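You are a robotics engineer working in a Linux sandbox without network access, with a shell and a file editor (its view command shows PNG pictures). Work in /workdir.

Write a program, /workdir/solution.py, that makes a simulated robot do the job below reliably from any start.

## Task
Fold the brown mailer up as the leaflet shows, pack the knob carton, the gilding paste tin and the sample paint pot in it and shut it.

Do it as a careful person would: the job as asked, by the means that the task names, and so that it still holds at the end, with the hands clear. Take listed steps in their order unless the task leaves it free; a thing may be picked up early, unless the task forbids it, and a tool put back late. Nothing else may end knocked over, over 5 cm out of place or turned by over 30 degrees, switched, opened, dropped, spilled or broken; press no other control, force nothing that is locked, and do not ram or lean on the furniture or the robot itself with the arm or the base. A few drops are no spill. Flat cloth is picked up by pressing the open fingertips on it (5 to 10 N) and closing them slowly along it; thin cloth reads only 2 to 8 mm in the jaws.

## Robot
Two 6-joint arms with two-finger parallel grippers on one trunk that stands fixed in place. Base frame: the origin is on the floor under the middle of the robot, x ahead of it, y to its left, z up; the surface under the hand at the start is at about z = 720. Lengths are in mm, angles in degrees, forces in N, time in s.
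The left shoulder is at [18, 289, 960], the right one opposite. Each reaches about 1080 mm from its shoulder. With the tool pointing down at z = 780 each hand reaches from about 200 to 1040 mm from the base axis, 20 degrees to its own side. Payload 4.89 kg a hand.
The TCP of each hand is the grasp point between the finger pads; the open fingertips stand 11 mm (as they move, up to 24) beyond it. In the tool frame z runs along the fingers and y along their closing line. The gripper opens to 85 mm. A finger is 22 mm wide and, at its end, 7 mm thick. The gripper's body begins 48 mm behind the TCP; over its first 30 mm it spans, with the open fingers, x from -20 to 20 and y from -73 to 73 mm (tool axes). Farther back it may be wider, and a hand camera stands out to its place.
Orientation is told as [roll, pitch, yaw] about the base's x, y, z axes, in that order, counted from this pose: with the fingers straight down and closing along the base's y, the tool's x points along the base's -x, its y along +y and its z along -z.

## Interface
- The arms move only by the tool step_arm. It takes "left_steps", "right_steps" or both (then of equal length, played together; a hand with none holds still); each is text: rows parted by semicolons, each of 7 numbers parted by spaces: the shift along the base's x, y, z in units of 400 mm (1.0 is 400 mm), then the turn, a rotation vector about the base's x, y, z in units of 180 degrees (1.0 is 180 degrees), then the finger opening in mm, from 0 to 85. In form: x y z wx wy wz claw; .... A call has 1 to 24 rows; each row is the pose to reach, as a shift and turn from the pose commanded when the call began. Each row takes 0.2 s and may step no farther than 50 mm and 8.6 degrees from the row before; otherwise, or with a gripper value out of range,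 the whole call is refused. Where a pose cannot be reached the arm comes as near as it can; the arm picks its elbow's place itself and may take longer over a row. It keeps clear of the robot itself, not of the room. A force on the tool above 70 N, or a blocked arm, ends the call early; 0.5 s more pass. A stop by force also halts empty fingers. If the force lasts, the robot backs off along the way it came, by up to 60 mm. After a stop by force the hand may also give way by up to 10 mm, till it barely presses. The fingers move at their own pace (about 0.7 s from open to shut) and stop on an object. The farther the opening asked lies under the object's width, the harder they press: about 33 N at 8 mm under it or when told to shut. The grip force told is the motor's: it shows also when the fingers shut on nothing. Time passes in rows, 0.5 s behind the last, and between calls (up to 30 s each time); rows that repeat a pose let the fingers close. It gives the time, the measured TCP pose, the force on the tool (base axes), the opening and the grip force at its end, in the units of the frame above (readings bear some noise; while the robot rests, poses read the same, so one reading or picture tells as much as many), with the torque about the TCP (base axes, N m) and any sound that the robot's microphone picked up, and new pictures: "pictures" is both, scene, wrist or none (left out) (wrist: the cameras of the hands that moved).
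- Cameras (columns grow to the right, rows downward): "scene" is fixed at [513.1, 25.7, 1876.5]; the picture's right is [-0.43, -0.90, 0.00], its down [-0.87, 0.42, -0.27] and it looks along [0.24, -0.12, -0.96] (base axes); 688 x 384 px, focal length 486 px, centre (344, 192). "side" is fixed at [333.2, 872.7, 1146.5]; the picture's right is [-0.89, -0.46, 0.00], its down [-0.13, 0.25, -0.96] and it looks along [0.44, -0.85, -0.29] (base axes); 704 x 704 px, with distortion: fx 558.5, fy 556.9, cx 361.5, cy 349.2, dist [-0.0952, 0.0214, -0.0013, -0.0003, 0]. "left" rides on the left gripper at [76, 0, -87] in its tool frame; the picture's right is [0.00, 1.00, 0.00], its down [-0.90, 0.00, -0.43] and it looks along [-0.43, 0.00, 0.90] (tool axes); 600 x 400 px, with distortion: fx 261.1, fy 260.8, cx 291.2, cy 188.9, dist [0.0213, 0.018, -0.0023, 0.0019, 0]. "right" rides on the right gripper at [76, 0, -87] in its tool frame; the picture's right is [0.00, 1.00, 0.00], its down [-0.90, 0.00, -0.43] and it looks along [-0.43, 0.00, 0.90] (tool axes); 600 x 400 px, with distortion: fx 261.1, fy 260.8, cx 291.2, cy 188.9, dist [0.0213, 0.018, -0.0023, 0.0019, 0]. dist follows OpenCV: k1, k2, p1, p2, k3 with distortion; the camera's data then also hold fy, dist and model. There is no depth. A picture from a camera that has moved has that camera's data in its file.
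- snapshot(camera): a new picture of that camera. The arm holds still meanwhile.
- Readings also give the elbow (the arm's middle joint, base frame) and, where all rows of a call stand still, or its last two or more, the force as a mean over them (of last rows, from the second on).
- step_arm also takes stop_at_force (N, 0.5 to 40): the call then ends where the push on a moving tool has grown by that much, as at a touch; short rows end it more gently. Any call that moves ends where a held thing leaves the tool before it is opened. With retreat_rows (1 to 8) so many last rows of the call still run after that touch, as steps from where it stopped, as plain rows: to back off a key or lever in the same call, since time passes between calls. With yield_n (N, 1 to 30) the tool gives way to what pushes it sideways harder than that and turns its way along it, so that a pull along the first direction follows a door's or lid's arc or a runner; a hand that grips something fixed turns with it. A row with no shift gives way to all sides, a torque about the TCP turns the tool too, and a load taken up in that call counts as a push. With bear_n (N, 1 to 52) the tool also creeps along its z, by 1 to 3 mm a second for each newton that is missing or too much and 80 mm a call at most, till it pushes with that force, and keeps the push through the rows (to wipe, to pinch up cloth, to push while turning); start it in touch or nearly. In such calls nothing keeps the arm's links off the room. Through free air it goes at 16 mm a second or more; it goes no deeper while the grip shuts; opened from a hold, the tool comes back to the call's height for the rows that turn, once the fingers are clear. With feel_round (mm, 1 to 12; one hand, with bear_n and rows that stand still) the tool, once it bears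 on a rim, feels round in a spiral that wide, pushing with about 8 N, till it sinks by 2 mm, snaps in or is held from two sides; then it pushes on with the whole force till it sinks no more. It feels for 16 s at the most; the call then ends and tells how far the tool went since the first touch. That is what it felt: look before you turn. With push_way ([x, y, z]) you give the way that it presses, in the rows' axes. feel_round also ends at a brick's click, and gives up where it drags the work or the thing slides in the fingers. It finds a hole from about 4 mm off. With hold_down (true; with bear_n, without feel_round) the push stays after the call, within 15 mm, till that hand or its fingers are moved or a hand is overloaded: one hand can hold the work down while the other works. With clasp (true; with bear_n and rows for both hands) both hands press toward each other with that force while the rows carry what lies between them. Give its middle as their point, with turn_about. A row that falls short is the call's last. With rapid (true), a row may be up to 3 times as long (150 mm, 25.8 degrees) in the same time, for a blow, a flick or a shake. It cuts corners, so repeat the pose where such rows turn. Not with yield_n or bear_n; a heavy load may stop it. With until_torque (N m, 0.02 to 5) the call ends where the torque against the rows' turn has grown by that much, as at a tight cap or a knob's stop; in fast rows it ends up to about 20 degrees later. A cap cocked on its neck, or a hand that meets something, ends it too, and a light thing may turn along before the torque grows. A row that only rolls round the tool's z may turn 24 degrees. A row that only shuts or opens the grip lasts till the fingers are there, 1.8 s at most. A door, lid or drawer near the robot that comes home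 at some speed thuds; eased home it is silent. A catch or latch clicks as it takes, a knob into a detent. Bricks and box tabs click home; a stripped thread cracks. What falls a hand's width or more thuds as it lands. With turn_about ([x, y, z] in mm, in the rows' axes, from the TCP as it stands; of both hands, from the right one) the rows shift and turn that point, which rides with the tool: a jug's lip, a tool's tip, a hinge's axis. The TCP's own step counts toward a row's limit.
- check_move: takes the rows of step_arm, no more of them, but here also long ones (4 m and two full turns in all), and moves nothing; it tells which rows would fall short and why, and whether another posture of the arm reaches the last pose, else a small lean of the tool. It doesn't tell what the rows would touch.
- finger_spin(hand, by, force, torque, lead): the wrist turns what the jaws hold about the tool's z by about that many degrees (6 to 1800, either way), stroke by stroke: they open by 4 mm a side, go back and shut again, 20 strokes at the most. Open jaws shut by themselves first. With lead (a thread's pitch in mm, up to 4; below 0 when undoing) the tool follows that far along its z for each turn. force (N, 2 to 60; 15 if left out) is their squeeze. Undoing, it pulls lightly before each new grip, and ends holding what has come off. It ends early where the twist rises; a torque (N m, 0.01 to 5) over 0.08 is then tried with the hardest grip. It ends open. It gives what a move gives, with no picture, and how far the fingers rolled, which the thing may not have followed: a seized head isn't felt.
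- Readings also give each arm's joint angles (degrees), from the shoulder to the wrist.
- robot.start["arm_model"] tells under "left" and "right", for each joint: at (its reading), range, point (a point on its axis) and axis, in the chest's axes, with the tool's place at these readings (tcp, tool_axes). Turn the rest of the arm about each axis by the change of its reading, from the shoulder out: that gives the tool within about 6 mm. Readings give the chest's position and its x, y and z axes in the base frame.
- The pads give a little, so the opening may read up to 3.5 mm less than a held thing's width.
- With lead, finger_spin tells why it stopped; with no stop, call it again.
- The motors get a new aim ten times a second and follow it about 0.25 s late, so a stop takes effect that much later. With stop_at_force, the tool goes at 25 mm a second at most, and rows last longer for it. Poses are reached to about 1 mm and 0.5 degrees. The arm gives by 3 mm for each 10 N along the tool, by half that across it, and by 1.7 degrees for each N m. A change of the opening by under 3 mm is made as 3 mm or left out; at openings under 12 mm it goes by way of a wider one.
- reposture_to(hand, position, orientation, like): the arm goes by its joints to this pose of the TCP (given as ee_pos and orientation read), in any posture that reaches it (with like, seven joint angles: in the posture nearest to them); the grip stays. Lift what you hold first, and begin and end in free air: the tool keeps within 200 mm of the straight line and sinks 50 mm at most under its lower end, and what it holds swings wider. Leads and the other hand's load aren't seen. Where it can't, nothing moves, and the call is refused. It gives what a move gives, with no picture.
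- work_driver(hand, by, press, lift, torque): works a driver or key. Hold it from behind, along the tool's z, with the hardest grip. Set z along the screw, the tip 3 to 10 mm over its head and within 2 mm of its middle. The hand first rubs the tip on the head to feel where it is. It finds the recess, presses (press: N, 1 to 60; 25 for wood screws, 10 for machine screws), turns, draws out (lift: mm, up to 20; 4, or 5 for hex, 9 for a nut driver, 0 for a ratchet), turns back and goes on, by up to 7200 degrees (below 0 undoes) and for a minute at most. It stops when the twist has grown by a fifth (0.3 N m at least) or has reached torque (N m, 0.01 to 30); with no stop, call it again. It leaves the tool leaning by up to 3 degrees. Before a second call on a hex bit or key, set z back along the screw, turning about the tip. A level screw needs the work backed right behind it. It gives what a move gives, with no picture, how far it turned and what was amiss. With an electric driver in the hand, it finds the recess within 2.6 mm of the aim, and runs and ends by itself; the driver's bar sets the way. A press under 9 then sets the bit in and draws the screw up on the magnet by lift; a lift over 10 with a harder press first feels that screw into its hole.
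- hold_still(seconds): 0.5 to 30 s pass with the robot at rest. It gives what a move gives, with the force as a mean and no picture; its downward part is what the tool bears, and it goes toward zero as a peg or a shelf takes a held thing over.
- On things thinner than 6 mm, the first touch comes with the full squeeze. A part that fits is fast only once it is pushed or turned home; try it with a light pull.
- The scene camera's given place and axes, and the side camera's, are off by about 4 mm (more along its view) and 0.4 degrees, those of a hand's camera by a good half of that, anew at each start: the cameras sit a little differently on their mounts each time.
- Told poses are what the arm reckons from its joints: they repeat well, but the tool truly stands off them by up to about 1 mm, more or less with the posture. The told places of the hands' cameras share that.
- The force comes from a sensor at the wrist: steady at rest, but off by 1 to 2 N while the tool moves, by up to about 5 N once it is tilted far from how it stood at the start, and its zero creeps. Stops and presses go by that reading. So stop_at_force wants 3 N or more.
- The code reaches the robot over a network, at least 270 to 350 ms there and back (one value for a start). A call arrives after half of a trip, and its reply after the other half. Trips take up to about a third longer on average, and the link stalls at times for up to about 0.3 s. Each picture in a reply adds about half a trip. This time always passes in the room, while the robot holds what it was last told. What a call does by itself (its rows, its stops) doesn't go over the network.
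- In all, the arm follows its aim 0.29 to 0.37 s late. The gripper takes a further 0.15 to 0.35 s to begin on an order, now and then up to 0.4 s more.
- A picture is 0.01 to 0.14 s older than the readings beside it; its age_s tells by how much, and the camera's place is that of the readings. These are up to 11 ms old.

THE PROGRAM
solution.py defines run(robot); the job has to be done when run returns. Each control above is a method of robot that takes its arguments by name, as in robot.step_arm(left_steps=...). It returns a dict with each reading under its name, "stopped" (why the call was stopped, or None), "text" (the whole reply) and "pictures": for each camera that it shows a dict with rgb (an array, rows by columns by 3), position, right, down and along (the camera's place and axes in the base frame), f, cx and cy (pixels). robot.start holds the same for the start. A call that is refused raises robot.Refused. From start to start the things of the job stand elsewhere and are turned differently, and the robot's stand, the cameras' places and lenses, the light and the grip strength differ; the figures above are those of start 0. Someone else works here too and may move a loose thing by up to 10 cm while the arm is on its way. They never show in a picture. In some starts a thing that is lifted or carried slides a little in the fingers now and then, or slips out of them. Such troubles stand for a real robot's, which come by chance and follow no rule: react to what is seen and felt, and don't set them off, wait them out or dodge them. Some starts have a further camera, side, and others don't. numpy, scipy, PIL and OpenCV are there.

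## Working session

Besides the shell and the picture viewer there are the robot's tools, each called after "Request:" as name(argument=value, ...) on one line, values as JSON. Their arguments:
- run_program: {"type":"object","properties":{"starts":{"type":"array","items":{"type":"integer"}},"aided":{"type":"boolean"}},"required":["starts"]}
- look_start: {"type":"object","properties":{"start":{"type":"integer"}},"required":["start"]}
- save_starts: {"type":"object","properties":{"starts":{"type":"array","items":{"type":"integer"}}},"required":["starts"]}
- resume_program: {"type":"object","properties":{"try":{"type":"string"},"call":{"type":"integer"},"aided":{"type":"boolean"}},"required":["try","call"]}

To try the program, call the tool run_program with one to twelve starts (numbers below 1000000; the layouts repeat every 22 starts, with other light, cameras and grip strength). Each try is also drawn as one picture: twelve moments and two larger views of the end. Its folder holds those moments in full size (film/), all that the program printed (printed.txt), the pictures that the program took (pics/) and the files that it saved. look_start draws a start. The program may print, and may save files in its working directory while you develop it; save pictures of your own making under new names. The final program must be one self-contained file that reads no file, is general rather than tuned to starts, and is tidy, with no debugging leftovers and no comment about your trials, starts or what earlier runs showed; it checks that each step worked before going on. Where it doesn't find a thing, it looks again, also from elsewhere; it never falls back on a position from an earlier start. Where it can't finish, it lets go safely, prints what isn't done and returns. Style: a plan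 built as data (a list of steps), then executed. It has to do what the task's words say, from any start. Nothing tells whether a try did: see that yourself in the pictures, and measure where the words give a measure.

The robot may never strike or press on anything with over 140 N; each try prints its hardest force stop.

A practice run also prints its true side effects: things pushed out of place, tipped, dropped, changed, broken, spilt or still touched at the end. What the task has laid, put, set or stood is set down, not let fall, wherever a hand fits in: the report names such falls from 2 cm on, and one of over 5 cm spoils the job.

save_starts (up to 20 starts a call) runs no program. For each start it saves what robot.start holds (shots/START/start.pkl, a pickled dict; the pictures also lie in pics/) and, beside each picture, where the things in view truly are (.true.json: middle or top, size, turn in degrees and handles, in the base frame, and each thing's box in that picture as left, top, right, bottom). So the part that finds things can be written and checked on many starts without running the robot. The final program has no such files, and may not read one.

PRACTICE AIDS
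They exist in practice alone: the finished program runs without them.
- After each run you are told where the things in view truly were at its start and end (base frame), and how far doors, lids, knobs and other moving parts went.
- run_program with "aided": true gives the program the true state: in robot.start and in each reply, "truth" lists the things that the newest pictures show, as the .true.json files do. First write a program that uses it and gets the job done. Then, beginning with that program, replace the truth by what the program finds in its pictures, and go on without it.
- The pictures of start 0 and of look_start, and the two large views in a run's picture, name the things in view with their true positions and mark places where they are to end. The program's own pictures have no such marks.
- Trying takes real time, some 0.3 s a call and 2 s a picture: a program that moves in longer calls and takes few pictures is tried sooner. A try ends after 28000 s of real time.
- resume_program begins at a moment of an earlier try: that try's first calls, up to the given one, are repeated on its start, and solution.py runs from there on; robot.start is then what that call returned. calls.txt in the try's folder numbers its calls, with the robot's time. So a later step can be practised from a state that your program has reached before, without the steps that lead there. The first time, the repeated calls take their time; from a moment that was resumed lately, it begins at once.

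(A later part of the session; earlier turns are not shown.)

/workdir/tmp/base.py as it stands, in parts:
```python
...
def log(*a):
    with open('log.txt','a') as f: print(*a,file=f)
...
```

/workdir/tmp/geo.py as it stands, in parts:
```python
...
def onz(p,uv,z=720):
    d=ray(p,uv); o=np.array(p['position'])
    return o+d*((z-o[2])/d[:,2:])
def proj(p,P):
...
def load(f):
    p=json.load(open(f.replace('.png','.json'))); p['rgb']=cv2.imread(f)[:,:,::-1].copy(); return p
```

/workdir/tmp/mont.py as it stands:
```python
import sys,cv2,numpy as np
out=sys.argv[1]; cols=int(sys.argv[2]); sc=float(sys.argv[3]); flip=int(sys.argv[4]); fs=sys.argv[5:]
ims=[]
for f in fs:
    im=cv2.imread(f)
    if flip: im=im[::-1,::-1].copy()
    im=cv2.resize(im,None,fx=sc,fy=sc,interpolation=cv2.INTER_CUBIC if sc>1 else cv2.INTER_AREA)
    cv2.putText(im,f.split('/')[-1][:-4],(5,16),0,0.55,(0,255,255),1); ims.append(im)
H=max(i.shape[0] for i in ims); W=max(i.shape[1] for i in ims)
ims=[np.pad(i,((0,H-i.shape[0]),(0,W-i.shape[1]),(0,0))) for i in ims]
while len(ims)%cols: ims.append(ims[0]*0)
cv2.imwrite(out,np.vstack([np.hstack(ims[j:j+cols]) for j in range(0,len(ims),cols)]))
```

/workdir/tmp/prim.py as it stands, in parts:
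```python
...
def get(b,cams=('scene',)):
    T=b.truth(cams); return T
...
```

View /workdir/tmp/m.png

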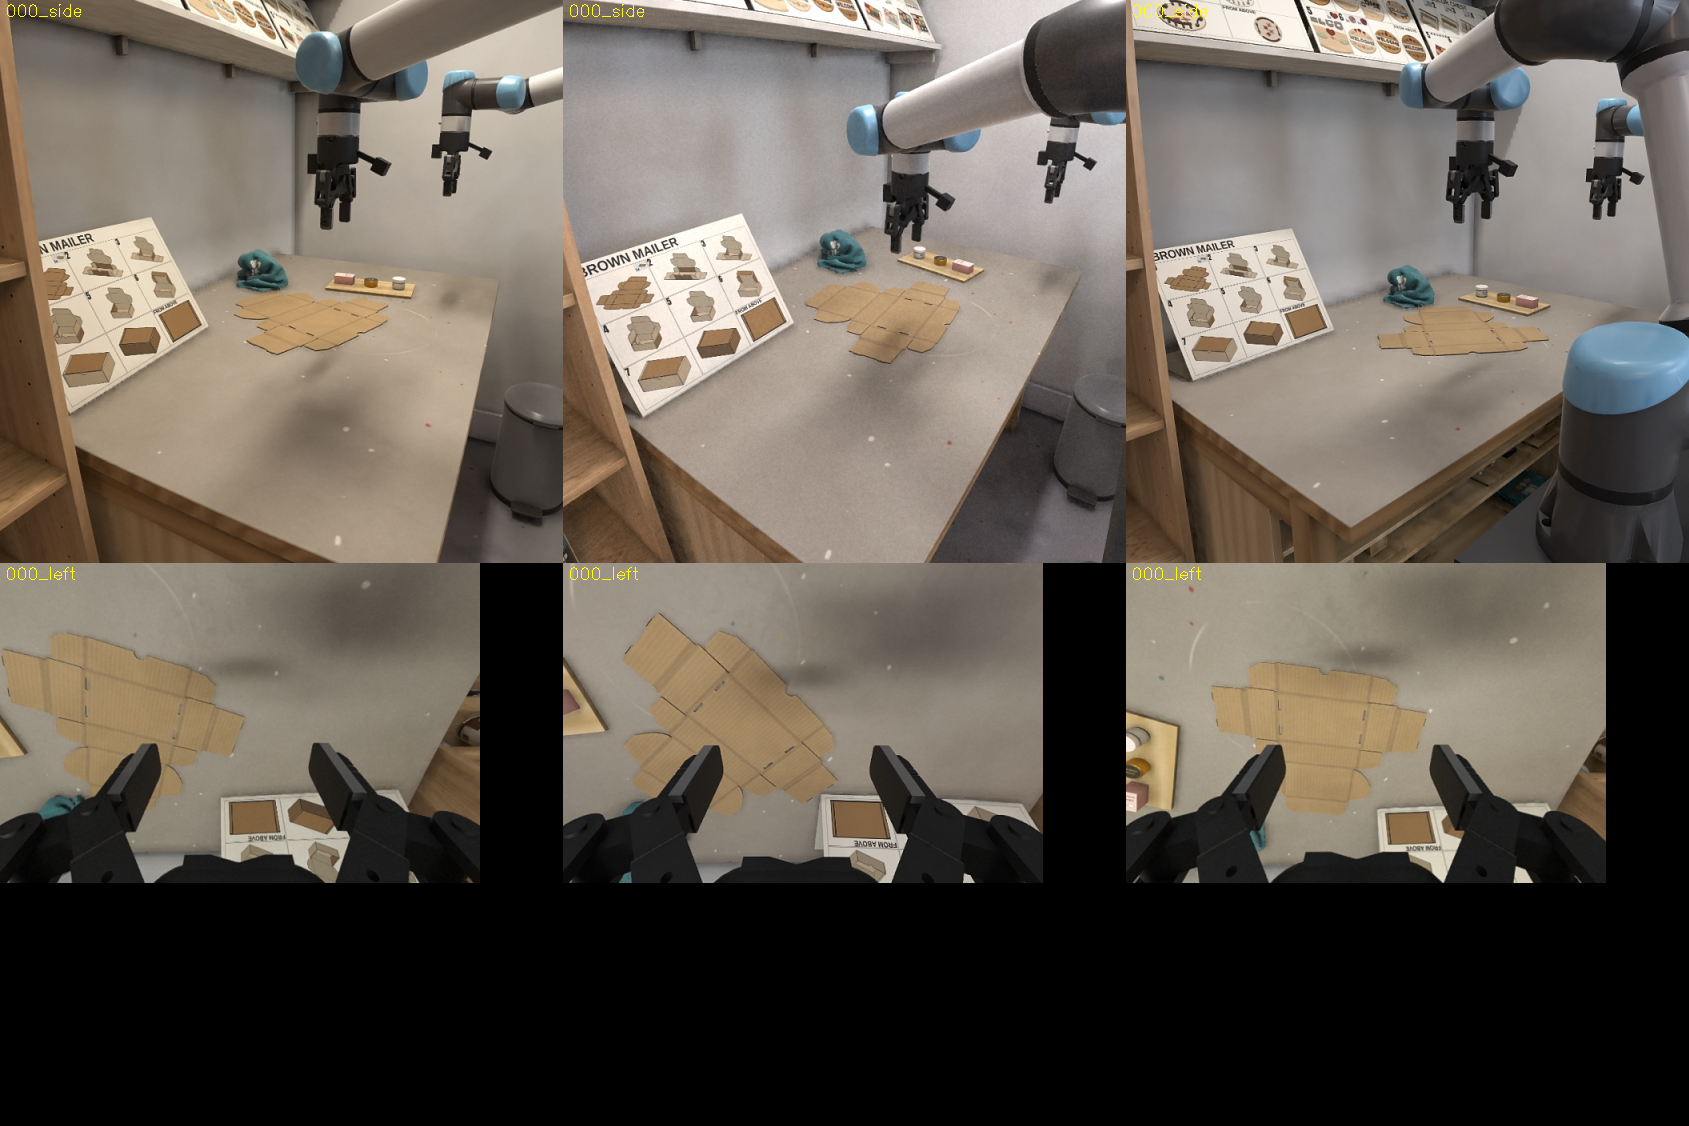

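```bash
cd /workdir; python tmp/mont.py tmp/m.png 3 1 0 runs/045_start0/pics/220_right.png runs/045_start0/pics/229_right.png runs/045_start0/pics/247_right.png shots/1/pics/000_right.png shots/9/pics/000_right.png shots/14/pics/000_right.png shots/20/pics/000_right.png shots/7/pics/000_right.png shots/2/pics/000_right.png
```

```text
(no output)
```

View /workdir/tmp/m.png

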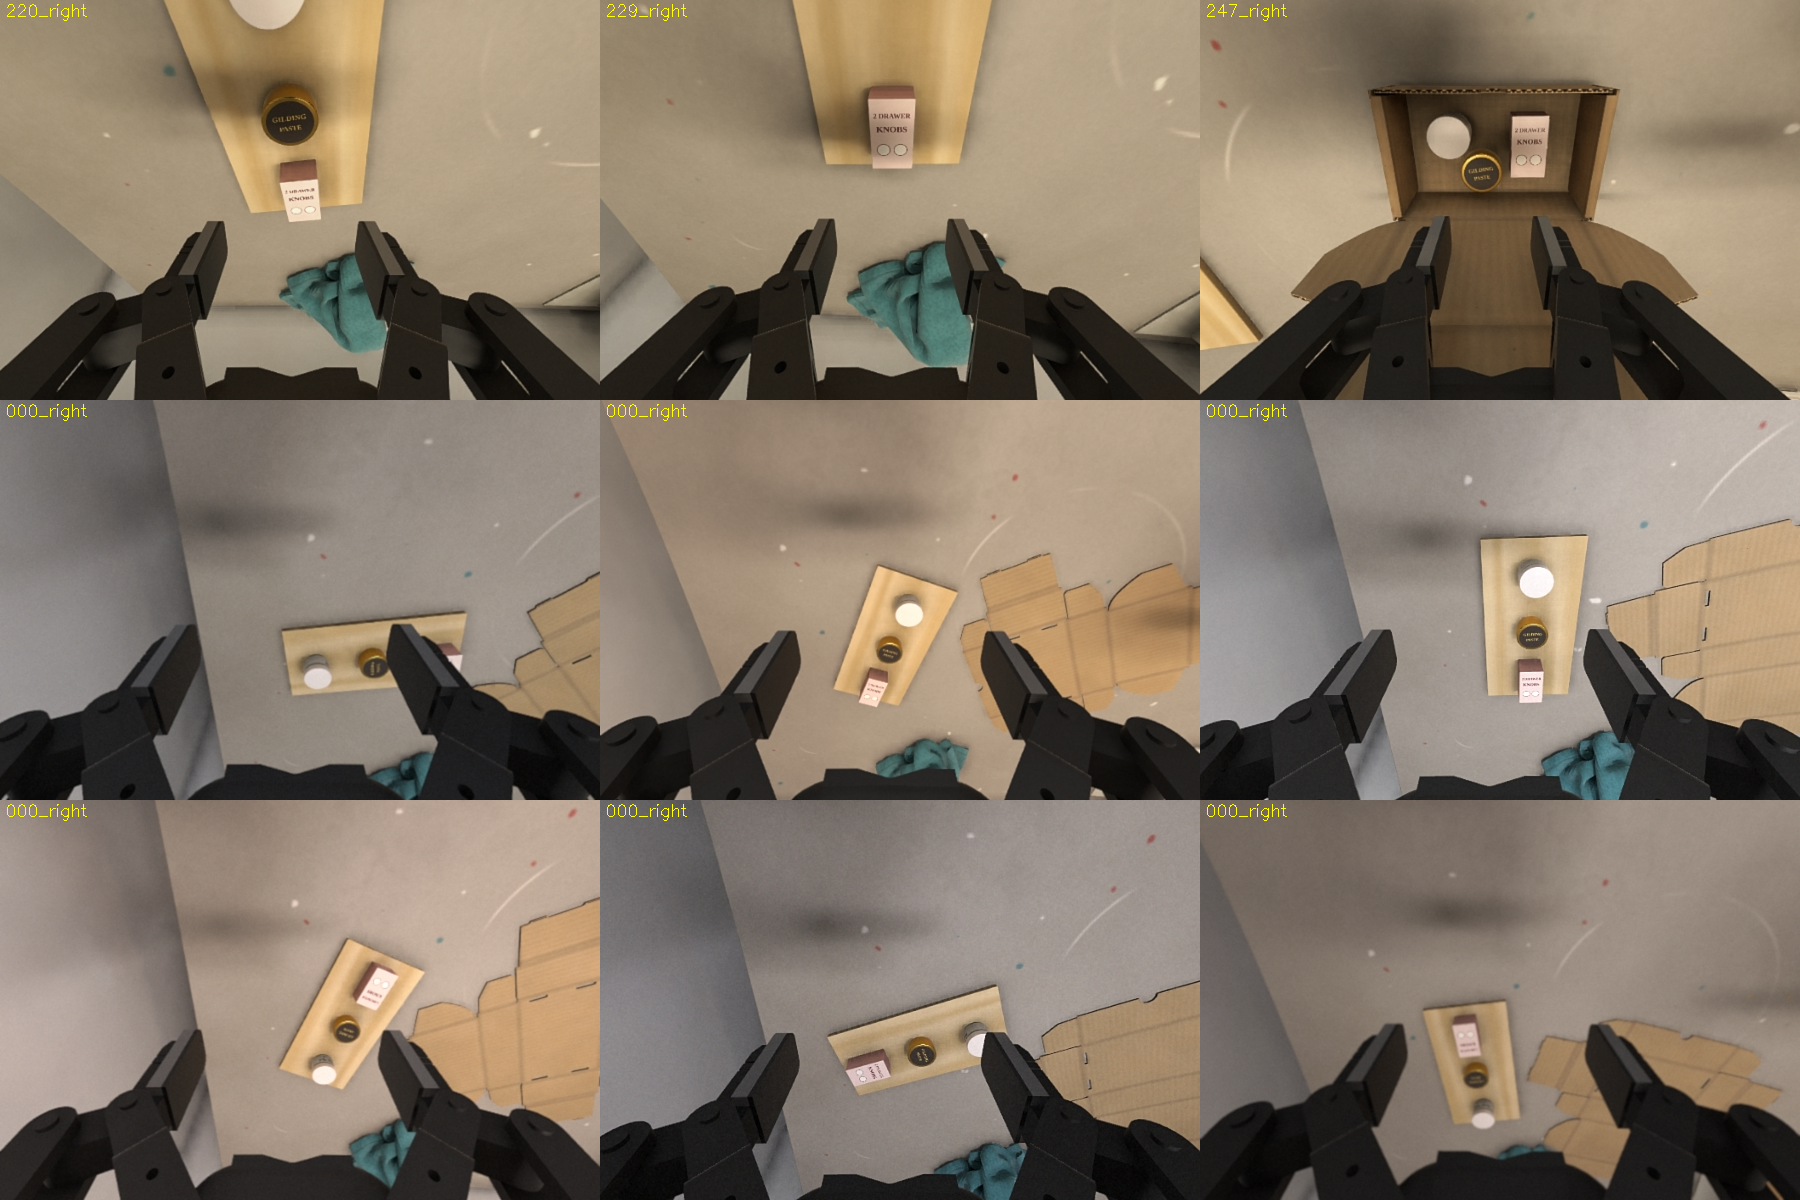

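```bash
cd /workdir; cat > tmp/c1.py <<'E'
import sys; sys.path.insert(0,'tmp')
from geo import *
def truth(i):
    T={}
    for f in glob.glob(f'shots/{i}/pics/*.true.json'):
        d=json.load(open(f)); d=d if isinstance(d,list) else d.get('things',d)
        for t in d: T[t['name']]=t
    return T
def samp(p,P):
    uv=proj(p,P); H,W=p['rgb'].shape[:2]; ok=(uv[:,0]>2)&(uv[:,0]<W-3)&(uv[:,1]>2)&(uv[:,1]<(215 if W==600 else H-3))
    return p['rgb'][uv[ok,1].round().astype(int),uv[ok,0].round().astype(int)].astype(float)
def ch(c): l=np.log(c+4); return np.stack([l[...,0]-l[...,2],l[...,1]-(l[...,0]+l[...,2])/2,l.mean(-1)],-1)
if __name__=='__main__':
  rng=np.random.default_rng(0)
  for i in range(22):
    s=pickle.load(open(f'shots/{i}/start.pkl','rb')); T=truth(i); m=T['brown mailer']; a=np.radians(m['yaw'])
    R=np.array([[np.cos(a),-np.sin(a)],[np.sin(a),np.cos(a)]])
    Pc=np.c_[rng.uniform([-80,-100],[80,200],(500,2))@R.T+m['centre'][:2],np.full(500,723)]
    Pt=np.c_[rng.uniform([400,-650],[850,450],(4000,2)),np.full(4000,720)]
    o=[]
    for k in('scene','left','right'):
        p=s['pictures'][k]; t=ch(samp(p,Pt)); c=ch(samp(p,Pc)); tm=np.median(t,0)
        q=np.percentile(t[:,0],[10,35,60])
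        o.append('%s t %.2f %.2f %3.0f sd %.2f card %s'%(k[0],q[1],tm[1],np.exp(tm[2]),q[2]-q[0],np.round(np.median(c,0)-[q[1],tm[1],tm[2]],2) if len(c)>30 else '-'))
    print(i,' | '.join(o))
E
python tmp/c1.py
```

```text
0 s t 0.31 0.02 134 sd 0.12 card [ 0.35  0.05 -0.04] | l t 0.17 0.03 132 sd 0.04 card [0.32 0.05 0.01] | r t 0.29 0.04 148 sd 0.02 card [ 0.34  0.05 -0.06]
1 s t 0.11 0.01 130 sd 0.11 card [ 0.34  0.05 -0.04] | l t 0.15 0.01 134 sd 0.03 card [ 0.33  0.05 -0.04] | r t 0.13 0.00 145 sd 0.02 card -
2 s t 0.19 -0.01 120 sd 0.15 card [ 0.34  0.04 -0.03] | l t 0.17 -0.00 132 sd 0.03 card [ 0.33  0.05 -0.01] | r t 0.18 -0.00 133 sd 0.02 card -
3 s t 0.25 0.04 137 sd 0.11 card [ 0.33  0.05 -0.03] | l t 0.18 0.03 148 sd 0.03 card [ 0.33  0.05 -0.01] | r t 0.43 -0.00 157 sd 0.01 card -
4 s t 0.20 0.02 124 sd 0.12 card [ 0.34  0.04 -0.07] | l t 0.21 0.03 124 sd 0.04 card [ 0.34  0.04 -0.1 ] | r t 0.22 0.01 144 sd 0.03 card -
5 s t 0.22 0.00 133 sd 0.03 card [ 0.33  0.04 -0.04] | l t 0.17 0.02 124 sd 0.06 card [ 0.33  0.04 -0.02] | r t 0.07 0.01 160 sd 0.02 card -
6 s t 0.25 0.01 143 sd 0.15 card [ 0.34  0.04 -0.03] | l t 0.20 0.02 135 sd 0.03 card [ 0.33  0.05 -0.02] | r t 0.26 0.00 127 sd 0.03 card -
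7 s t 0.09 -0.02 148 sd 0.13 card [ 0.33  0.05 -0.02] | l t 0.07 -0.01 140 sd 0.02 card [ 0.33  0.05 -0.04] | r t 0.09 -0.01 151 sd 0.02 card -
8 s t 0.11 0.01 123 sd 0.16 card [ 0.34  0.04 -0.02] | l t 0.12 0.00 150 sd 0.02 card [ 0.33  0.05 -0.02] | r t 0.14 0.00 163 sd 0.02 card [ 0.32  0.05 -0.03]
9 s t 0.23 0.01 128 sd 0.13 card [0.35 0.05 0.  ] | l t 0.25 0.02 137 sd 0.29 card [ 0.33  0.04 -0.01] | r t 0.28 0.02 153 sd 0.02 card -
10 s t 0.02 0.02 142 sd 0.13 card [ 0.32  0.05 -0.01] | l t -0.08 0.03 166 sd 0.03 card [ 0.32  0.05 -0.  ] | r t 0.10 0.00 144 sd 0.02 card -
11 s t 0.21 0.02 132 sd 0.05 card [ 0.34  0.05 -0.05] | l t 0.29 0.02 128 sd 0.04 card [ 0.33  0.05 -0.04] | r t 0.28 0.01 141 sd 0.05 card [ 0.34  0.05 -0.04]
12 s t 0.08 0.01 141 sd 0.04 card [ 0.32  0.04 -0.04] | l t 0.05 0.01 148 sd 0.03 card [ 0.31  0.04 -0.02] | r t 0.12 0.00 162 sd 0.04 card [ 0.31  0.04 -0.04]
13 s t 0.05 0.00 137 sd 0.42 card [ 0.34  0.05 -0.03] | l t 0.15 -0.01 139 sd 0.03 card [ 0.33  0.05 -0.03] | r t 0.06 0.00 185 sd 0.01 card -
14 s t 0.06 0.01 166 sd 0.11 card [ 0.32  0.04 -0.03] | l t 0.12 0.00 154 sd 0.02 card [ 0.31  0.04 -0.01] | r t 0.10 0.00 170 sd 0.03 card [ 0.31  0.04 -0.02]
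15 s t 0.36 -0.02 133 sd 0.03 card [ 0.33  0.05 -0.05] | l t 0.21 0.01 151 sd 0.03 card [ 0.33  0.05 -0.04] | r t 0.15 0.01 167 sd 0.02 card -
16 s t 0.26 0.02 122 sd 0.02 card [ 0.34  0.05 -0.04] | l t 0.31 0.01 131 sd 0.02 card [ 0.33  0.05 -0.04] | r t 0.17 0.03 123 sd 0.02 card -
17 s t 0.16 0.01 135 sd 0.14 card [ 0.34  0.05 -0.01] | l t 0.20 0.02 145 sd 0.04 card [0.32 0.05 0.01] | r t 0.13 0.02 159 sd 0.02 card [ 0.33  0.05 -0.07]
18 s t 0.15 0.01 145 sd 0.23 card [ 0.34  0.05 -0.02] | l t 0.21 0.01 164 sd 0.03 card [ 0.32  0.05 -0.01] | r t 0.19 0.01 157 sd 0.01 card -
19 s t 0.29 0.01 124 sd 0.11 card [ 0.34  0.05 -0.03] | l t 0.25 0.00 147 sd 0.02 card [ 0.33  0.05 -0.03] | r t 0.34 0.00 145 sd 0.04 card [ 0.32  0.05 -0.01]
20 s t 0.20 0.00 150 sd 0.15 card [ 0.34  0.05 -0.02] | l t 0.20 0.01 168 sd 0.03 card [ 0.33  0.05 -0.04] | r t 0.21 -0.01 167 sd 0.03 card [ 0.32  0.05 -0.03]
21 s t 0.18 -0.01 168 sd 0.08 card [ 0.33  0.05 -0.07] | l t 0.12 0.00 154 sd 0.03 card [ 0.32  0.04 -0.04] | r t 0.07 0.01 197 sd 0.01 card -
```

```bash
cd /workdir; for f in p1 p2 p3 p4; do echo "== $f"; cat tmp/$f.py | cut -c1-220 | head -40; done; for r in 012 013 014 015 016 017 018 019; do echo "== $r"; grep -v ">>" runs/${r}_start*/printed.txt | tail -6 | cut -c1-200; done
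```

```text
== p1
def run(robot):
    b=Bot(robot)
    b.go(left=[((760,270,930),rpy(0,-35,0))],pictures='wrist')
    print(b.last['text']); print(b.last.keys())
    for y in (370,270,170):
        for x,z in ((880,830),(930,920)):
            b.go(left=[((x,y,z),rpy(0,-45,0))],pictures='wrist')
    b.go(left=[((760,170,930),rpy(0,0,0))])
    for x,y in ((760,0),(760,-200),(900,-150)):
        b.go(left=[((x,y,820),rpy(0,15,0))],pictures='wrist')
    b.go(left=[((900,-150,950),rpy(0,20,0))],pictures='wrist')
    b.go(left=[((600,-150,800),rpy(0,0,0),0),(None,),(None,),(None,),(None,)],pictures='both')
    b.go(left=[((500,-150,760),rpy(0,0,0),0)])
    b.go(left=[((500,-150,700),)],v=4,stop_at_force=5,pictures='both')
    print(b.last['text'])
    b.last=robot.hold_still(seconds=1); b.say(['left'])
    b.go(left=[(b.cmd['left'][0]+[0,0,30],)])
== p2
def run(robot):
    b=Bot(robot)
    m=[t for t in robot.start['truth'] if t['name']=='brown mailer'][0]
    c=np.array(m['centre'],float); yaw=m['yaw']+90
    b.go(left=[((500,400,950),)],right=[((c[0],c[1],850),rpy(0,0,yaw)),((c[0],c[1],745),)])
    b.go(right=[((c[0],c[1],725),)],v=4,stop_at_force=5)
    b.hold()
    p=b.cmd['right'][0]
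    b.go(right=[(p,)]*5,bear_n=10)
    b.hold()
    p=b.cmd['right'][0]
    b.go(right=[((600,0,p[2]),)],v=10,bear_n=10)
    b.truth()
    p=b.cmd['right'][0]
    b.go(right=[((560,0,p[2]),rpy(0,0,0))],v=10,w=3,bear_n=10)
    b.truth()
    b.go(right=[((560,0,850),)],pictures='wrist')
    b.go(right=[((500,-300,900),)],pictures='both')
    b.truth(('scene','side'))
== p3
def run(robot):
    b=Bot(robot)
    T={t['name'].replace('brown mailer ',''):t for t in robot.start['truth']}
    B=frame_of(T)
    xr=(0,-1,0)
    def P(a,r,t,gap=0):
        return B.tip((25,-56.5-r*cosd(a)-(1.5+gap)*sind(a),1.5+r*sind(a)-(1.5+gap)*cosd(a)),(0,sind(t),-cosd(t)),xr,off=(-11,0,23.5))
    out=[P(a,48,45) for a in (100,85,70,55,45)]
    b.go(right=out,v=20); angs(b)
    b.cmd['right']=b.meas('right')
    b.hold(3); angs(b)
    for a,hold in ((130,0),(130,6),(145,0),(160,0)):
        b.go(right=[P(x,48,45) for x in np.arange(60,a,15)]+[P(a,48,45)],v=15)
        F=b.F('right')@B.R-np.array([0.2,-4.4,-0.6])@B.R; an=now(b,'front wall')
        print('     a',a,'is',an,'rad %.1f tan %.1f'%(-F[1]*cosd(an)+F[2]*sind(an),-F[1]*sind(an)-F[2]*cosd(an))); angs(b)
        if hold: b.go(right=[(None,)]*24)
        b.go(right=[P(x,48,45) for x in np.arange(a-15,50,-15)],v=20); print('     back to',now(b,'front wall'))
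== p4
def run(robot):
    b=Bot(robot)
    D=rpy(0,0,0)
    B=frame_of(b.truth(show=False),True)
    b.go(left=[((450,300,900),D)])
    drag(b,B,(580,0))
    b.go(right=[((535,-200,880),D)],free=True)
    B=frame_of(b.truth(show=False),True)
    turn_blank(b,B)
    b.go(left=[((400,200,900),D)],right=[((535,-200,880),D)],free=True)
    B=frame_of(b.truth(show=False),True)
    hold(b,B,'left',-72,-42,tilted(-135,45,-90),n=30,bias=(0.05,0.12))
    k=dict(pre=((0,25,45,100,120),(3.8,3.8,5,5,10)),tilt=((25,60,110,130),(0,25,25,5)))
    G=lift(b,B,'right',(112,56.5),(0,1),148.9,70,-110,[[0,0],[2,4,6,8,10],[12,15],[17,20],[25,30,40,50],[60,70,80,90],[100,110,120,130]],'back wall',**k)
    for t in (30,) if now(b,'back wall') and now(b,'back wall')>100 else ():
        b.hold(t); angs_(b)
    b.go(right=lift_path(G,(112,56.5),(0,1),148.9,70,-110,[120,110,100,90,80,70,60,50],**dict(k,pre=((0,1),(10,10)))),v=15); angs_(b)
    b.snap('side','scene'); angs_(b)
== 012
t22.9/69 l [516.8, 95.5, 816.5] [0.0, 0.4, 9.5] err [-2.7  1.8 -3.5] F [0.1, -0.3, -0.4] w 0.0 23.9  
t22.9/69 r [549.6, -94.2, 816.5] [0.0, 0.1, 9.4] err [-0.9 -0.5 -3.5] F [-1.0, 0.5, -0.5] w 0.0 27.0  
t24.8/72 l [446.8, 200.6, 876.1] [0.0, 0.4, 0.2] err [-3.2  0.6 -3.9] F [0.0, -0.4, 0.2] w 0.0 23.3  
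t24.8/72 r [534.1, -200.7, 876.1] [-0.1, 0.6, 0.1] err [-0.9 -0.7 -3.9] F [-0.5, -0.6, -0.4] w 0.0 26.9  
TRUTH ([576.0, -13.0, 722.0], -103.0, 0) {'fw': 0.0, 'lfe': 0.0, 'liw': 0.0, 'low': 0.0, 'lwt': 0.0, 'rbe': 0.0, 'rfe': 0.0, 'riw': 0.0, 'rlw': 0.0, 'row': 0.0, 'rwt': 0.0}
frame [576.4 -13. ] -103.24
== 013
t78.3/189 r [584.4, -1.6, 746.4] [-0.1, -0.1, 0.0] err [-0.3 -0.2  6.4] F [-1.3, 0.1, 0.7] w 0.0 23.8 stopped in row 4 (right hand): the force on the tool changed by as muc 
t79.8/193 r [584.4, -1.6, 746.1] [-0.1, -0.1, 0.0] err [0. 0. 6.] F [-5.3, -2.0, 13.6] w 0.0 23.4  
t81.5/199 r [585.1, -59.3, 746.3] [0.4, -0.3, -0.1] err [0.7 2.3 6.1] F [-1.0, 6.2, 11.5] w 0.0 22.4  
t83.6/202 r [484.1, -101.8, 840.4] [0.0, -0.3, 0.0] err [-0.3 -0.2  0.2] F [-0.3, 0.3, -0.2] w 0.0 26.1  
frame [585.8 -46.4] -101.13
   ==== n 15 v 25 moved [  1.01725941 -45.07090318   0.        ]
== 014
flat ['3.4/5.8', '4.0/5.2', '-4.6/7.8', '-5.5/8.5'] [150.2  10.3  23.2]
side edge ['3.9/6.5', '3.6/6.7', '-5.2/7.8', '-4.4/7.0'] [150.1  10.1  25.5]
back edge ['4.1/6.0', '4.7/5.5', '-4.4/6.7', '-4.8/7.2'] [151.7  10.3  23. ]
pad edge ['4.1/3.5', '3.5/3.0', '-2.5/3.1', '-1.1/3.3'] [178.5  10.1  24.8]
pad edge2 ['2.5/2.6', '1.8/1.7', '-2.2/1.7', '-1.9/2.6'] [124.4   9.4  28.9]
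TRUTH ([577.0, -13.0, 721.0], -104.0, 0) {'bw': 0.0, 'fw': 0.0, 'lbe': 0.0, 'lfe': 0.0, 'low': 0.0, 'lwt': 0.0, 'rbe': 0.0, 'rfe': 0.0, 'riw': 0.0, 'row': -0.0, 'rwt': 0.2}
== 015
side ['1.8/-5.7/0.3', '-1.1/-4.0/-0.1', '-1.6/-1.9/-0.3', '1.3/-1.4/-0.2', '1.6/-1.3/-0.1'] 0.0
touch [  50.19478191 -122.51357244    0.29079698]
edge [  49.97177821 -114.14217654    0.29079698]
pad ['0.8/-2.0/-0.3', '1.1/-0.9/0.0', '-0.0/-1.6/-0.8', '0.3/-1.8/-0.4', '1.2/-0.8/0.0'] 85.2
pad ['0.4/-1.7/-0.2', '0.0/-0.9/-0.5', '-0.4/-0.8/-0.8', '0.1/-0.9/-0.7', '-0.0/-0.7/0.2'] 85.2
TRUTH ([580.0, -15.0, 721.0], -102.0, 0) {'bw': 0.0, 'fw': 0.1, 'lbe': 0.0, 'lfe': 0.0, 'llw': 0.1, 'low': 0.0, 'lwt': 0.0, 'l': -0.0, 'rfe': 0.0, 'row': 0.0, 'rwt': 0.0}
== 016
edge [  30.13498676 -114.94502501    0.8       ]
side ['0.8/-7.5/1.0', '-2.8/-6.4/0.4', '-2.4/-6.8/0.6', '3.3/-6.4/1.6', '3.7/-7.4/0.7'] 0.0 [ 5.33106988  4.84971071 35.4       ]
touch [  29.85612107 -121.64819666    0.39079698]
edge [  29.67891803 -113.47148589    1.49079698]
pad ['-0.7/-3.2/4.2', '-1.9/-1.2/3.6', '-2.4/-1.5/3.4', '2.5/-0.3/3.9', '2.3/-1.0/4.2'] 86.0 [ 4.73553203  3.88776753 35.7       ]
TRUTH ([577.0, -13.0, 721.0], -103.0, 0) {'bw': 0.0, 'fw': -0.0, 'lbe': 0.0, 'lfe': 0.0, 'llw': 0.1, 'low': 0.0, 'lwt': 0.0, 'l': -0.0, 'rfe': 0.0, 'row': 0.0, 'rwt': 0.0}
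== 017
  a 50 [-4.  -3.3 -2.9]    ([553.0, -9.0], -96.0, 1) bw=-2 l=5
  a 90 [-3.9 -2.9 -2. ]    ([553.0, -9.0], -96.0, 1) bw=-2
  a 130 [-1.5 -1.2 -0.5]    ([553.0, -9.0], -96.0, 0) 
    ([553.0, -9.0], -96.0, 0) 
    ([553.0, -9.0], -96.0, 0) bw=-1 l=6
    ([553.0, -9.0], -96.0, 0) bw=-1 l=6
== 018
  a 20 [-3.6 -3.2 -2.9]    ([547.0, -5.0], -94.0, 0) rlw=1
  a 50 [-4.  -3.4 -2.5]    ([547.0, -5.0], -94.0, 0) rlw=1
  a 90 [-3.6 -2.1 -1.9]    ([547.0, -5.0], -94.0, 0) rlw=1
  a 130 [-0.9 -1.2 -0.6]    ([546.0, -5.0], -94.0, 0) 
    ([546.0, -5.0], -94.0, 0) rlw=1
    ([546.0, -5.0], -94.0, 0) rlw=1
== 019
  a 20 [ 0.  -0.4 -0.6]    ([538.0, 0.0], -91.0, 0) rlw=1
  a 50 [-2.  -0.8 -0.9]    ([538.0, 0.0], -91.0, 0) rlw=1
  a 90 [-2.6 -1.5 -1.5]    ([538.0, 0.0], -91.0, 0) rlw=1
  a 130 [-1.3 -0.6 -0.7]    ([538.0, 0.0], -91.0, 0) 
    ([538.0, 0.0], -91.0, 0) rlw=1
    ([538.0, 0.0], -91.0, 0) rlw=1
```

```bash
mkdir -p /workdir/src; cd /workdir; cat > src/a_model.py <<'E'
"""Fold the brown mailer as its leaflet shows, pack the three goods in it and shut it.

Lengths are in mm, angles in degrees, forces in N. Most places are told in the mailer's own
frame: u runs across it (to the robot's right once it lies square), v towards the lid, z up
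from the table. A side is -1 (left) or +1 (right).
"""
from collections import namedtuple

import cv2
import numpy as np
from scipy.ndimage import map_coordinates, uniform_filter1d
from scipy.spatial.transform import Rotation

TABLE = 720.0
UP = np.array([0.0, 0.0, 1.0])
HAND = {-1: "left", 1: "right"}


class Setback(Exception):
    """A step did not go as it should."""


def require(condition, complaint):
    if not condition:
        raise Setback(complaint)


# ---------------------------------------------------------------- geometry

def sind(angle):
    return np.sin(np.radians(angle))


def cosd(angle):
    return np.cos(np.radians(angle))


def unit(vector):
    return np.asarray(vector, float) / np.linalg.norm(vector)


def heading(azimuth):
    return np.array([cosd(azimuth), sind(azimuth), 0.0])


def wrap(angle, period=360):
    return (angle + period / 2) % period - period / 2


def turn(axis, angle):
    return cv2.Rodrigues(unit(axis) * np.radians(angle))[0]


# ---------------------------------------------------------------- the mailer

CARD = 3.0
Panel = namedtuple("Panel", "parent hinge azimuth outline")


def mirrored(outline):
    return [(-u, v) for u, v in reversed(outline)]


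def symmetric(outline):
    return outline + mirrored(outline)


def cut_blank():
    """The panels of the flat blank: each with a point on its crease and the way it points."""
    panels = {
        "base": Panel(None, (0, 0), 0, symmetric([(93.3, -56.5), (93.3, 56.5)])),
        "front wall": Panel("base", (0, -56.5), -90, symmetric([(90, -114), (90, -56.5)])),
        "back wall": Panel("base", (0, 56.5), 90, symmetric([(90, 56.5), (90, 114.7)])),
        "lid": Panel("back wall", (0, 114.7), 90, symmetric([(81.7, 114.7), (81.7, 224.4)])),
        "tuck": Panel("lid", (0, 224.4), 90,
                      symmetric([(76.5, 224.4), (76.5, 260), (72, 270.6), (61.5, 275)])),
    }
    ear = [(90, 59.5), (139, 59.5), (141, 61.5), (141, 97.5), (117, 110.5), (90, 112)]
    right_half = [
        ("front ear", "front wall", 90, [(u, -v) for u, v in reversed(ear)]),
        ("back ear", "back wall", 90, ear),
        ("outer wall", "base", 93.3, [(93.3, -58), (151.3, -58), (151.3, 58), (93.3, 58)]),
        ("wall top", "outer wall", 151.3, [(151.3, -54), (158, -54), (158, 54), (151.3, 54)]),
        ("inner wall", "wall top", 158, [(158, -54), (213.5, -51), (213.5, 51), (158, 54)]),
        ("wing", "lid", 81.7, [(81.7, 116), (100, 123), (115, 138), (127, 158), (130, 170),
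                               (130, 199), (88, 214), (81.7, 220)]),
    ]
    for side, hand in HAND.items():
        for name, parent, crease, outline in right_half:
            panels[f"{hand} {name}"] = Panel(
                parent if parent in panels else f"{hand} {parent}", (side * crease, 0),
                90 - 90 * side, outline if side > 0 else mirrored(outline))
    return panels


def rim_points(outline, spacing=5.0):
    """Points along an anticlockwise outline, each with the outward direction there."""
    points, normals = [], []
    for start, end in zip(outline, outline[1:] + outline[:1]):
        edge = np.subtract(end, start)
        count = max(1, round(np.linalg.norm(edge) / spacing))
        points += [start + edge * (k + 0.5) / count for k in range(count)]
        normals += [unit([edge[1], -edge[0]])] * count
    return np.array(points), np.array(normals)


PANELS = cut_blank()
RIMS = {name: rim_points(panel.outline) for name, panel in PANELS.items()}


class Mailer:
    """Where the mailer lies, and how far each crease is folded."""

    def __init__(self, x, y, yaw, folds=None):
        self.origin = np.array([x, y, TABLE])
        self.yaw = yaw
        self.axes = turn(UP, yaw)
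        self.folds = dict.fromkeys(list(PANELS)[1:], 0.0) | (folds or {})

    def changed(self, shift=(0, 0), spin=0, folds=None):
        return Mailer(*(self.origin[:2] + shift), self.yaw + spin, self.folds | (folds or {}))

    def point(self, u, v, z=0):
        return self.origin + self.axes @ (u, v, z)

    def local(self, point):
        return (point - self.origin) @ self.axes

    def placements(self):
        """For each panel, the rotation and shift that take its flat middle plane to the room."""
        placed = {"base": (self.axes, self.origin + UP * CARD / 2)}
        for name, angle in self.folds.items():
            panel = PANELS[name]
            axes, shift = placed[panel.parent]
            fold = turn(heading(panel.azimuth - 90), angle)
            hinge = np.array([*panel.hinge, 0])
            placed[name] = (axes @ fold, shift + axes @ (hinge - fold @ hinge))
        return placed

    def faces(self):
        """The corners of each panel, on both of its faces."""
        return [np.vstack([np.array(PANELS[name].outline) @ axes[:, :2].T + shift + axes[:, 2] * z
                           for z in (-CARD / 2, CARD / 2)])
                for name, (axes, shift) in self.placements().items()]

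    def rims(self):
        """Rim points of all panels, with the outward direction and the panel's normal."""
        parts = [(RIMS[name][0] @ axes[:, :2].T + shift, RIMS[name][1] @ axes[:, :2].T,
                  np.tile(axes[:, 2], (len(RIMS[name][0]), 1)))
                 for name, (axes, shift) in self.placements().items()]
        return [np.vstack(part) for part in zip(*parts)]

E
cat > src/b_vision.py <<'E'

# ---------------------------------------------------------------- seeing the mailer

CARD_WARMTH = 0.33  # log(red / blue) of the card, over that of the grey table
BENCH = ((400, 900), (-650, 420))  # the part of the table that is searched, in x and y
FINGERS = np.array([(165, 210), (430, 210), (600, 320), (600, 400), (0, 400), (0, 320)])


class View:
    """One picture, freed of distortion, with its colours judged against the table's."""

    def __init__(self, picture, on_hand):
        self.lens = np.array([[picture["f"], 0, picture["cx"]],
                              [0, picture.get("fy", picture["f"]), picture["cy"]], [0, 0, 1]])
        self.told_position = np.array(picture["position"], float)
        self.told_axes = np.array([picture[key] for key in ("right", "down", "along")], float)
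        self.remount(np.zeros(6))
        distortion = np.array(picture.get("dist", [0] * 5), float)
        rgb = np.asarray(picture["rgb"], np.float32)
        self.rgb = cv2.undistort(rgb, self.lens, distortion)
        clear = cv2.undistort(np.ones(rgb.shape[:2], np.float32), self.lens, distortion)
        if on_hand:
            cv2.fillPoly(clear, [FINGERS], 0)
        self.clear = clear > 0.99
        self.colour = np.log(cv2.GaussianBlur(self.rgb, (0, 0), 0.8) + 4)
        self.colour -= self.table_colour()
        warmth = self.colour[..., 0] - self.colour[..., 2]
        greyish = (warmth > -0.2) & (self.colour.mean(axis=2) > np.log(0.38))
        card = np.clip((warmth - 0.55 * CARD_WARMTH) / 0.1, -1, 1)
        self.card = (card * self.clear * ((card > 0) | greyish)).astype(np.float32)

    def remount(self, error):
        """Correct the camera's told place by a shift and a turn in its own axes."""
        self.position = self.told_position + error[:3] @ self.told_axes
        self.axes = cv2.Rodrigues(np.radians(error[3:]))[0] @ self.told_axes

    def project(self, points):
        seen = (points - self.position) @ self.axes.T @ self.lens.T
        return seen[..., :2] / np.maximum(seen[..., 2:], 1.0)

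    @staticmethod
    def sample(image, pixels):
        """The image between its pixels; zero outside it."""
        where = [pixels[..., 1], pixels[..., 0]]
        if image.ndim == 2:
            return map_coordinates(image, where, order=1, output=np.float32)
        return np.stack([map_coordinates(image[..., k], where, order=1) for k in range(3)], -1)

    def table_colour(self):
        """The log colour of the table: the least warm of the large, lit areas on the bench."""
        pixels = self.project(grid(*BENCH, 6, TABLE)).reshape(-1, 2)
        colours = self.sample(self.colour, pixels[self.sample(self.clear, pixels) > 0.99])
        require(len(colours) > 100, "the table is not in view")
        light = colours.mean(axis=1)
        colours = colours[light > np.percentile(light, 80) - 0.45]
        warmth = colours[:, 0] - colours[:, 2]
        levels = np.arange(-0.4, 1.2, 0.01)
        votes = (np.abs(warmth - levels[:, None]) < 0.03).sum(axis=1)
        level = levels[np.argmax(votes > 0.45 * votes.max())]
        return np.median(colours[np.abs(warmth - level - 0.03) < 0.06], axis=0)

    def silhouette(self, mailer):
        mask = np.zeros(self.card.shape, np.uint8)
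        for corners in mailer.faces():
            pixels = np.clip(self.project(corners), -5000, 5000)
            cv2.fillConvexPoly(mask, cv2.convexHull(np.int32(pixels * 16)), 1, shift=4)
        return mask

    def agreement(self, mailer):
        """Card-coloured pixels that the mailer would cover, less table-coloured ones."""
        return cv2.mean(self.card * self.silhouette(mailer))[0] * self.card.size

    def outline(self, mailer):
        """The rim points in the picture, moved out by the card's thickness, and their normals."""
        points, outward, normal = mailer.rims()
        pixels = self.project(points)
        across = (self.project(points + np.cross(normal, outward)) - pixels)[:, ::-1] * (1, -1)
        across /= np.linalg.norm(across, axis=1, keepdims=True) + 1e-9
        across *= np.sign(((self.project(points + outward) - pixels) * across).sum(1))[:, None]
        thickness = np.abs(((self.project(points + normal * CARD / 2) - pixels) * across).sum(1))
        return pixels + across * thickness[:, None], across

    def edges(self, mailer, span):
        """Search across the mailer's expected silhouette for the step from card to table.

        Gives the rim points that found one, where, their normals, and how many were tried.
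        """
        pixels, across = self.outline(mailer)
        mask = self.silhouette(mailer)
        tried = np.ones(len(pixels), bool)
        for distance in (2.5, 6):
            tried &= self.sample(mask, pixels + across * distance) < 0.3
        for distance in (-4, 4):
            tried &= np.abs(self.sample(self.card, pixels + across * distance)) > 0.05
        index = np.flatnonzero(tried)
        pixels, across = pixels[index, None], across[index, None]
        offsets = np.arange(-span - 3, span + 3.1, 0.5)
        profile = self.sample(self.card, pixels + across * offsets[:, None])
        profile = uniform_filter1d(profile, 5, axis=1)
        step = np.minimum(profile[:, :-12], 1) - profile[:, 12:]
        sharp = profile[:, 4:-8] - profile[:, 8:-4]
        best = np.argmax(step + 0.5 * sharp - 0.3 * np.abs(offsets[6:-6]) / span, axis=1)
        pixels = pixels + across * offsets[6:-6][best][:, None, None]
        colours = self.sample(self.rgb, pixels + across * np.arange(-4, 4.1, 0.5)[:, None])
        inside, outside = colours[:, :2].mean(1), colours[:, -2:].mean(1)
        share = np.einsum("nkc,nc->nk", colours - outside[:, None], inside - outside)
        share = np.clip(share / (((inside - outside) ** 2).sum(1)[:, None] + 1), 0, 1)
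        found = pixels[:, 0] + across[:, 0] * (share[:, 2:-2].sum(1) * 0.5 - 3.25)[:, None]
        good = step[np.arange(len(best)), best] > 1.3
        return index[good], found[good], across[good, 0], len(index)


def grid(xs, ys, pitch, z):
    x, y = np.meshgrid(np.arange(*xs, pitch), np.arange(*ys, pitch), indexing="ij")
    return np.dstack([x, y, np.full(x.shape, z)])


def search_blank(views, pitch=4):
    """The place and turn in which the flat blank best covers what is card-coloured."""
    places = grid((150, 1250), (-800, 700), pitch, TABLE + CARD)
    seen = np.array([view.sample(view.card, view.project(places)) for view in views])
    evidence = (seen.sum(0) / np.maximum((seen != 0).sum(0), 1)).astype(np.float32)
    half, best = 300 // pitch, (-np.inf, None)
    for yaw in range(0, 360, 4):
        shape = np.zeros((2 * half + 1,) * 2, np.float32)
        for corners in Mailer(0, 0, yaw).faces():
            outline = np.int32((corners[:, 1::-1] / pitch + half) * 16)
            cv2.fillConvexPoly(shape, cv2.convexHull(outline), 1, shift=4)
        template = 2 * shape - cv2.dilate(shape, np.ones((13, 13), np.uint8))
        scores = cv2.matchTemplate(evidence, template, cv2.TM_CCORR)
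        row, column = np.unravel_index(scores.argmax(), scores.shape)
        if scores.max() > best[0]:
            best = (scores.max(), Mailer(*places[row + half, column + half, :2], wrap(yaw)))
    return best[1]


def search_folds(view, mailer, ranges):
    """Try each doubtful crease over its range and keep the angle that explains the picture."""
    for _ in range(2):
        for name, (low, high) in ranges.items():
            trials = [mailer] + [mailer.changed(folds={name: angle})
                                 for angle in np.arange(low, high + 1, 5.0)]
            mailer = max(trials, key=lambda trial: view.agreement(trial) + 30 * (trial is mailer))
    return mailer


def fit_mailer(views, mailer, loose=(), mount=None, spans=(14, 8, 4, 2, 2)):
    """Fit the mailer's place and its loose creases to the edges in the views.

    With a mount error given, that is fitted as well. Gives the mailer, the mount error and the
    share of the expected silhouette that was found where the fit puts it.
    """
    def trial(x):
        for view in views if mount is not None else ():
            view.remount(x[-6:])
        return mailer.changed(x[:2], x[2], {name: mailer.folds[name] + change
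                                            for name, change in zip(loose, x[3:])})

    def misses(x):
        moved = trial(x)
        return np.concatenate([((view.outline(moved)[0][index] - found) * across).sum(1)
                               for view, (index, found, across, _) in zip(views, edges)])

    spread = [30, 30, 10] + [4] * len(loose) + ([] if mount is None else [1] * 3 + [0.1] * 3)
    stiffness = 1 / np.array(spread, float) ** 2
    x = np.r_[np.zeros(3 + len(loose)), [] if mount is None else mount]
    for span in spans:
        edges = [view.edges(trial(x), span) for view in views]
        miss = misses(x)
        slopes = np.column_stack([(misses(x + 0.05 * e) - miss) / 0.05 for e in np.eye(len(x))])
        change = np.zeros(len(x))
        for _ in range(6):
            weighted = slopes.T / (1 + ((miss + slopes @ change) / (0.3 * span)) ** 2)
            change = -np.linalg.solve(weighted @ slopes + np.diag(stiffness),
                                      weighted @ miss + stiffness * x)
        x = x + change
    share = (np.abs(misses(x)) < 1.6).sum() / max(sum(edge[3] for edge in edges), 40)
    return trial(x), x[-6:], share

E
cat > tmp/v1.py <<'E'
import sys,pickle,time; sys.path.insert(0,'tmp')
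from c1 import truth
exec(open('src/a_model.py').read()+open('src/b_vision.py').read())
for i in range(22):
    s=pickle.load(open(f'shots/{i}/start.pkl','rb')); m=truth(i)['brown mailer']; t=time.time()
    V={k:View(s['pictures'][k],k!='scene') for k in('scene','left','right')}
    M=search_blank(list(V.values())); t1=time.time()-t
    e=lambda M:'%5.1f %5.1f %5.1f'%(*(M.origin[:2]-m['centre'][:2]),wrap(M.yaw-m['yaw']))
    o=[e(M)]
    for k in V:
        N,_,q=fit_mailer([V[k]],M); o.append(k[0]+' '+e(N)+' q%.2f'%q)
    print(i,' | '.join(o),'%.1f %.1f'%(t1,time.time()-t-t1))
E
python tmp/v1.py
```

```text
0  -5.0  -1.0  -1.0 | s  -2.8   0.3  -0.3 q0.96 | l  -7.0  -3.4  -0.0 q0.84 | r  -3.3  -2.8  -0.4 q0.93 0.3 0.1
1  -2.0  -5.0   2.0 | s  -0.9  -4.7   0.3 q0.92 | l  -3.0  -2.4   0.0 q0.90 | r  -5.0  -1.7  -0.5 q0.88 0.3 0.1
2  -1.0  -1.0   1.0 | s   2.3  -3.0   0.1 q0.97 | l  -1.6   0.8   0.1 q0.95 | r  -4.0  -1.8  -0.1 q0.91 0.2 0.1
3   2.0   2.0   2.0 | s   2.2   8.0   0.6 q0.95 | l  -3.0  -4.1   0.3 q0.89 | r   4.1  -6.1  -0.4 q0.78 0.2 0.1
4  -1.0   0.0   2.0 | s  -1.8   5.5  -0.1 q0.96 | l   2.0  -2.3  -0.7 q0.87 | r  -7.0  -2.6   0.2 q0.98 0.2 0.1
5   2.0   4.0  -1.0 | s   6.7   3.1  -0.2 q0.97 | l  -1.6  -0.2  -0.7 q0.87 | r  -5.7   0.4  -0.2 q0.93 0.2 0.1
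6   0.0  -3.0   1.0 | s  -1.3  -0.8  -0.4 q0.94 | l  -1.3  -3.4  -1.0 q0.90 | r  -2.2   0.6  -0.3 q0.84 0.2 0.1
7   8.0   1.0   0.0 | s   9.3   0.8   0.1 q0.96 | l  -3.0   0.1  -0.1 q0.92 | r  -1.3  -5.1  -0.0 q0.78 0.2 0.1
8  -1.0   1.0   1.0 | s   1.3   3.3   0.4 q0.96 | l  -0.8  -3.0   0.1 q0.94 | r  -1.5  -0.6  -0.1 q0.92 0.2 0.1
9  -1.0   1.0   1.0 | s   1.5  -0.4   0.4 q0.91 | l  -5.1   0.9   0.3 q0.91 | r  -1.3  -1.0   0.5 q0.92 0.2 0.1
10   3.0  -1.0  -1.0 | s  10.4   1.0  -0.5 q0.76 | l  -2.7  -2.6  -0.1 q0.94 | r  -1.6  -4.5  -0.2 q0.99 0.2 0.1
11  -9.0   0.0  -1.0 | s -13.3   5.2  -0.5 q0.88 | l  -1.1  -2.1  -0.6 q0.84 | r  -4.2  -6.4  -0.5 q0.99 0.2 0.1
12  -2.0  -3.0  -1.0 | s  -3.8  -3.5  -0.6 q0.98 | l  -3.3  -2.4  -0.7 q0.85 | r  -1.1  -0.5  -0.0 q0.74 0.2 0.1
13   2.0  -2.0   1.0 | s   2.4  -0.7  -0.4 q0.91 | l  -1.7  -5.2  -0.0 q0.88 | r  -5.5   1.5  -0.7 q0.78 0.2 0.1
14  -5.0   9.0  -1.0 | s  -7.8  10.9  -0.8 q0.91 | l  -4.8   1.7  -0.4 q0.96 | r  -4.0  -1.7   0.4 q0.96 0.2 0.1
15  -3.0   0.0   1.0 | s  -2.4   2.4  -0.3 q0.98 | l  -3.1   4.3  -0.2 q0.85 | r  -7.5  -1.5  -0.4 q0.87 0.2 0.1
16  -2.0  -1.0   0.0 | s  -1.7   1.0  -0.1 q0.96 | l  -6.0  -2.7  -0.3 q0.94 | r  -2.5  -3.9  -0.3 q0.94 0.2 0.1
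17   2.0  -4.0   0.0 | s   2.0  -8.1   0.5 q0.96 | l   0.0   1.5   0.2 q0.96 | r  -3.7  -4.1   0.1 q0.98 0.2 0.1
18  -2.0   0.0   1.0 | s  -0.2   2.5  -0.4 q0.91 | l  -0.1   3.6   0.2 q0.91 | r   2.6   2.5  -0.2 q0.92 0.2 0.1
19   4.0   0.0   0.0 | s   5.8   0.8  -0.0 q0.96 | l   1.4  -5.6   0.5 q0.85 | r  -2.6  -7.0   0.5 q0.91 0.2 0.1
20  -6.0   2.0   2.0 | s  -1.6   3.1  -0.3 q0.98 | l  -4.3   1.1  -0.5 q0.96 | r   1.2  -8.1  -0.9 q0.94 0.2 0.1
21   5.0   4.0  -1.0 | s   7.3   3.2  -0.3 q0.91 | l  -3.6  -0.3  -0.5 q0.92 | r  -5.1  -4.4  -0.4 q0.96 0.2 0.1
```

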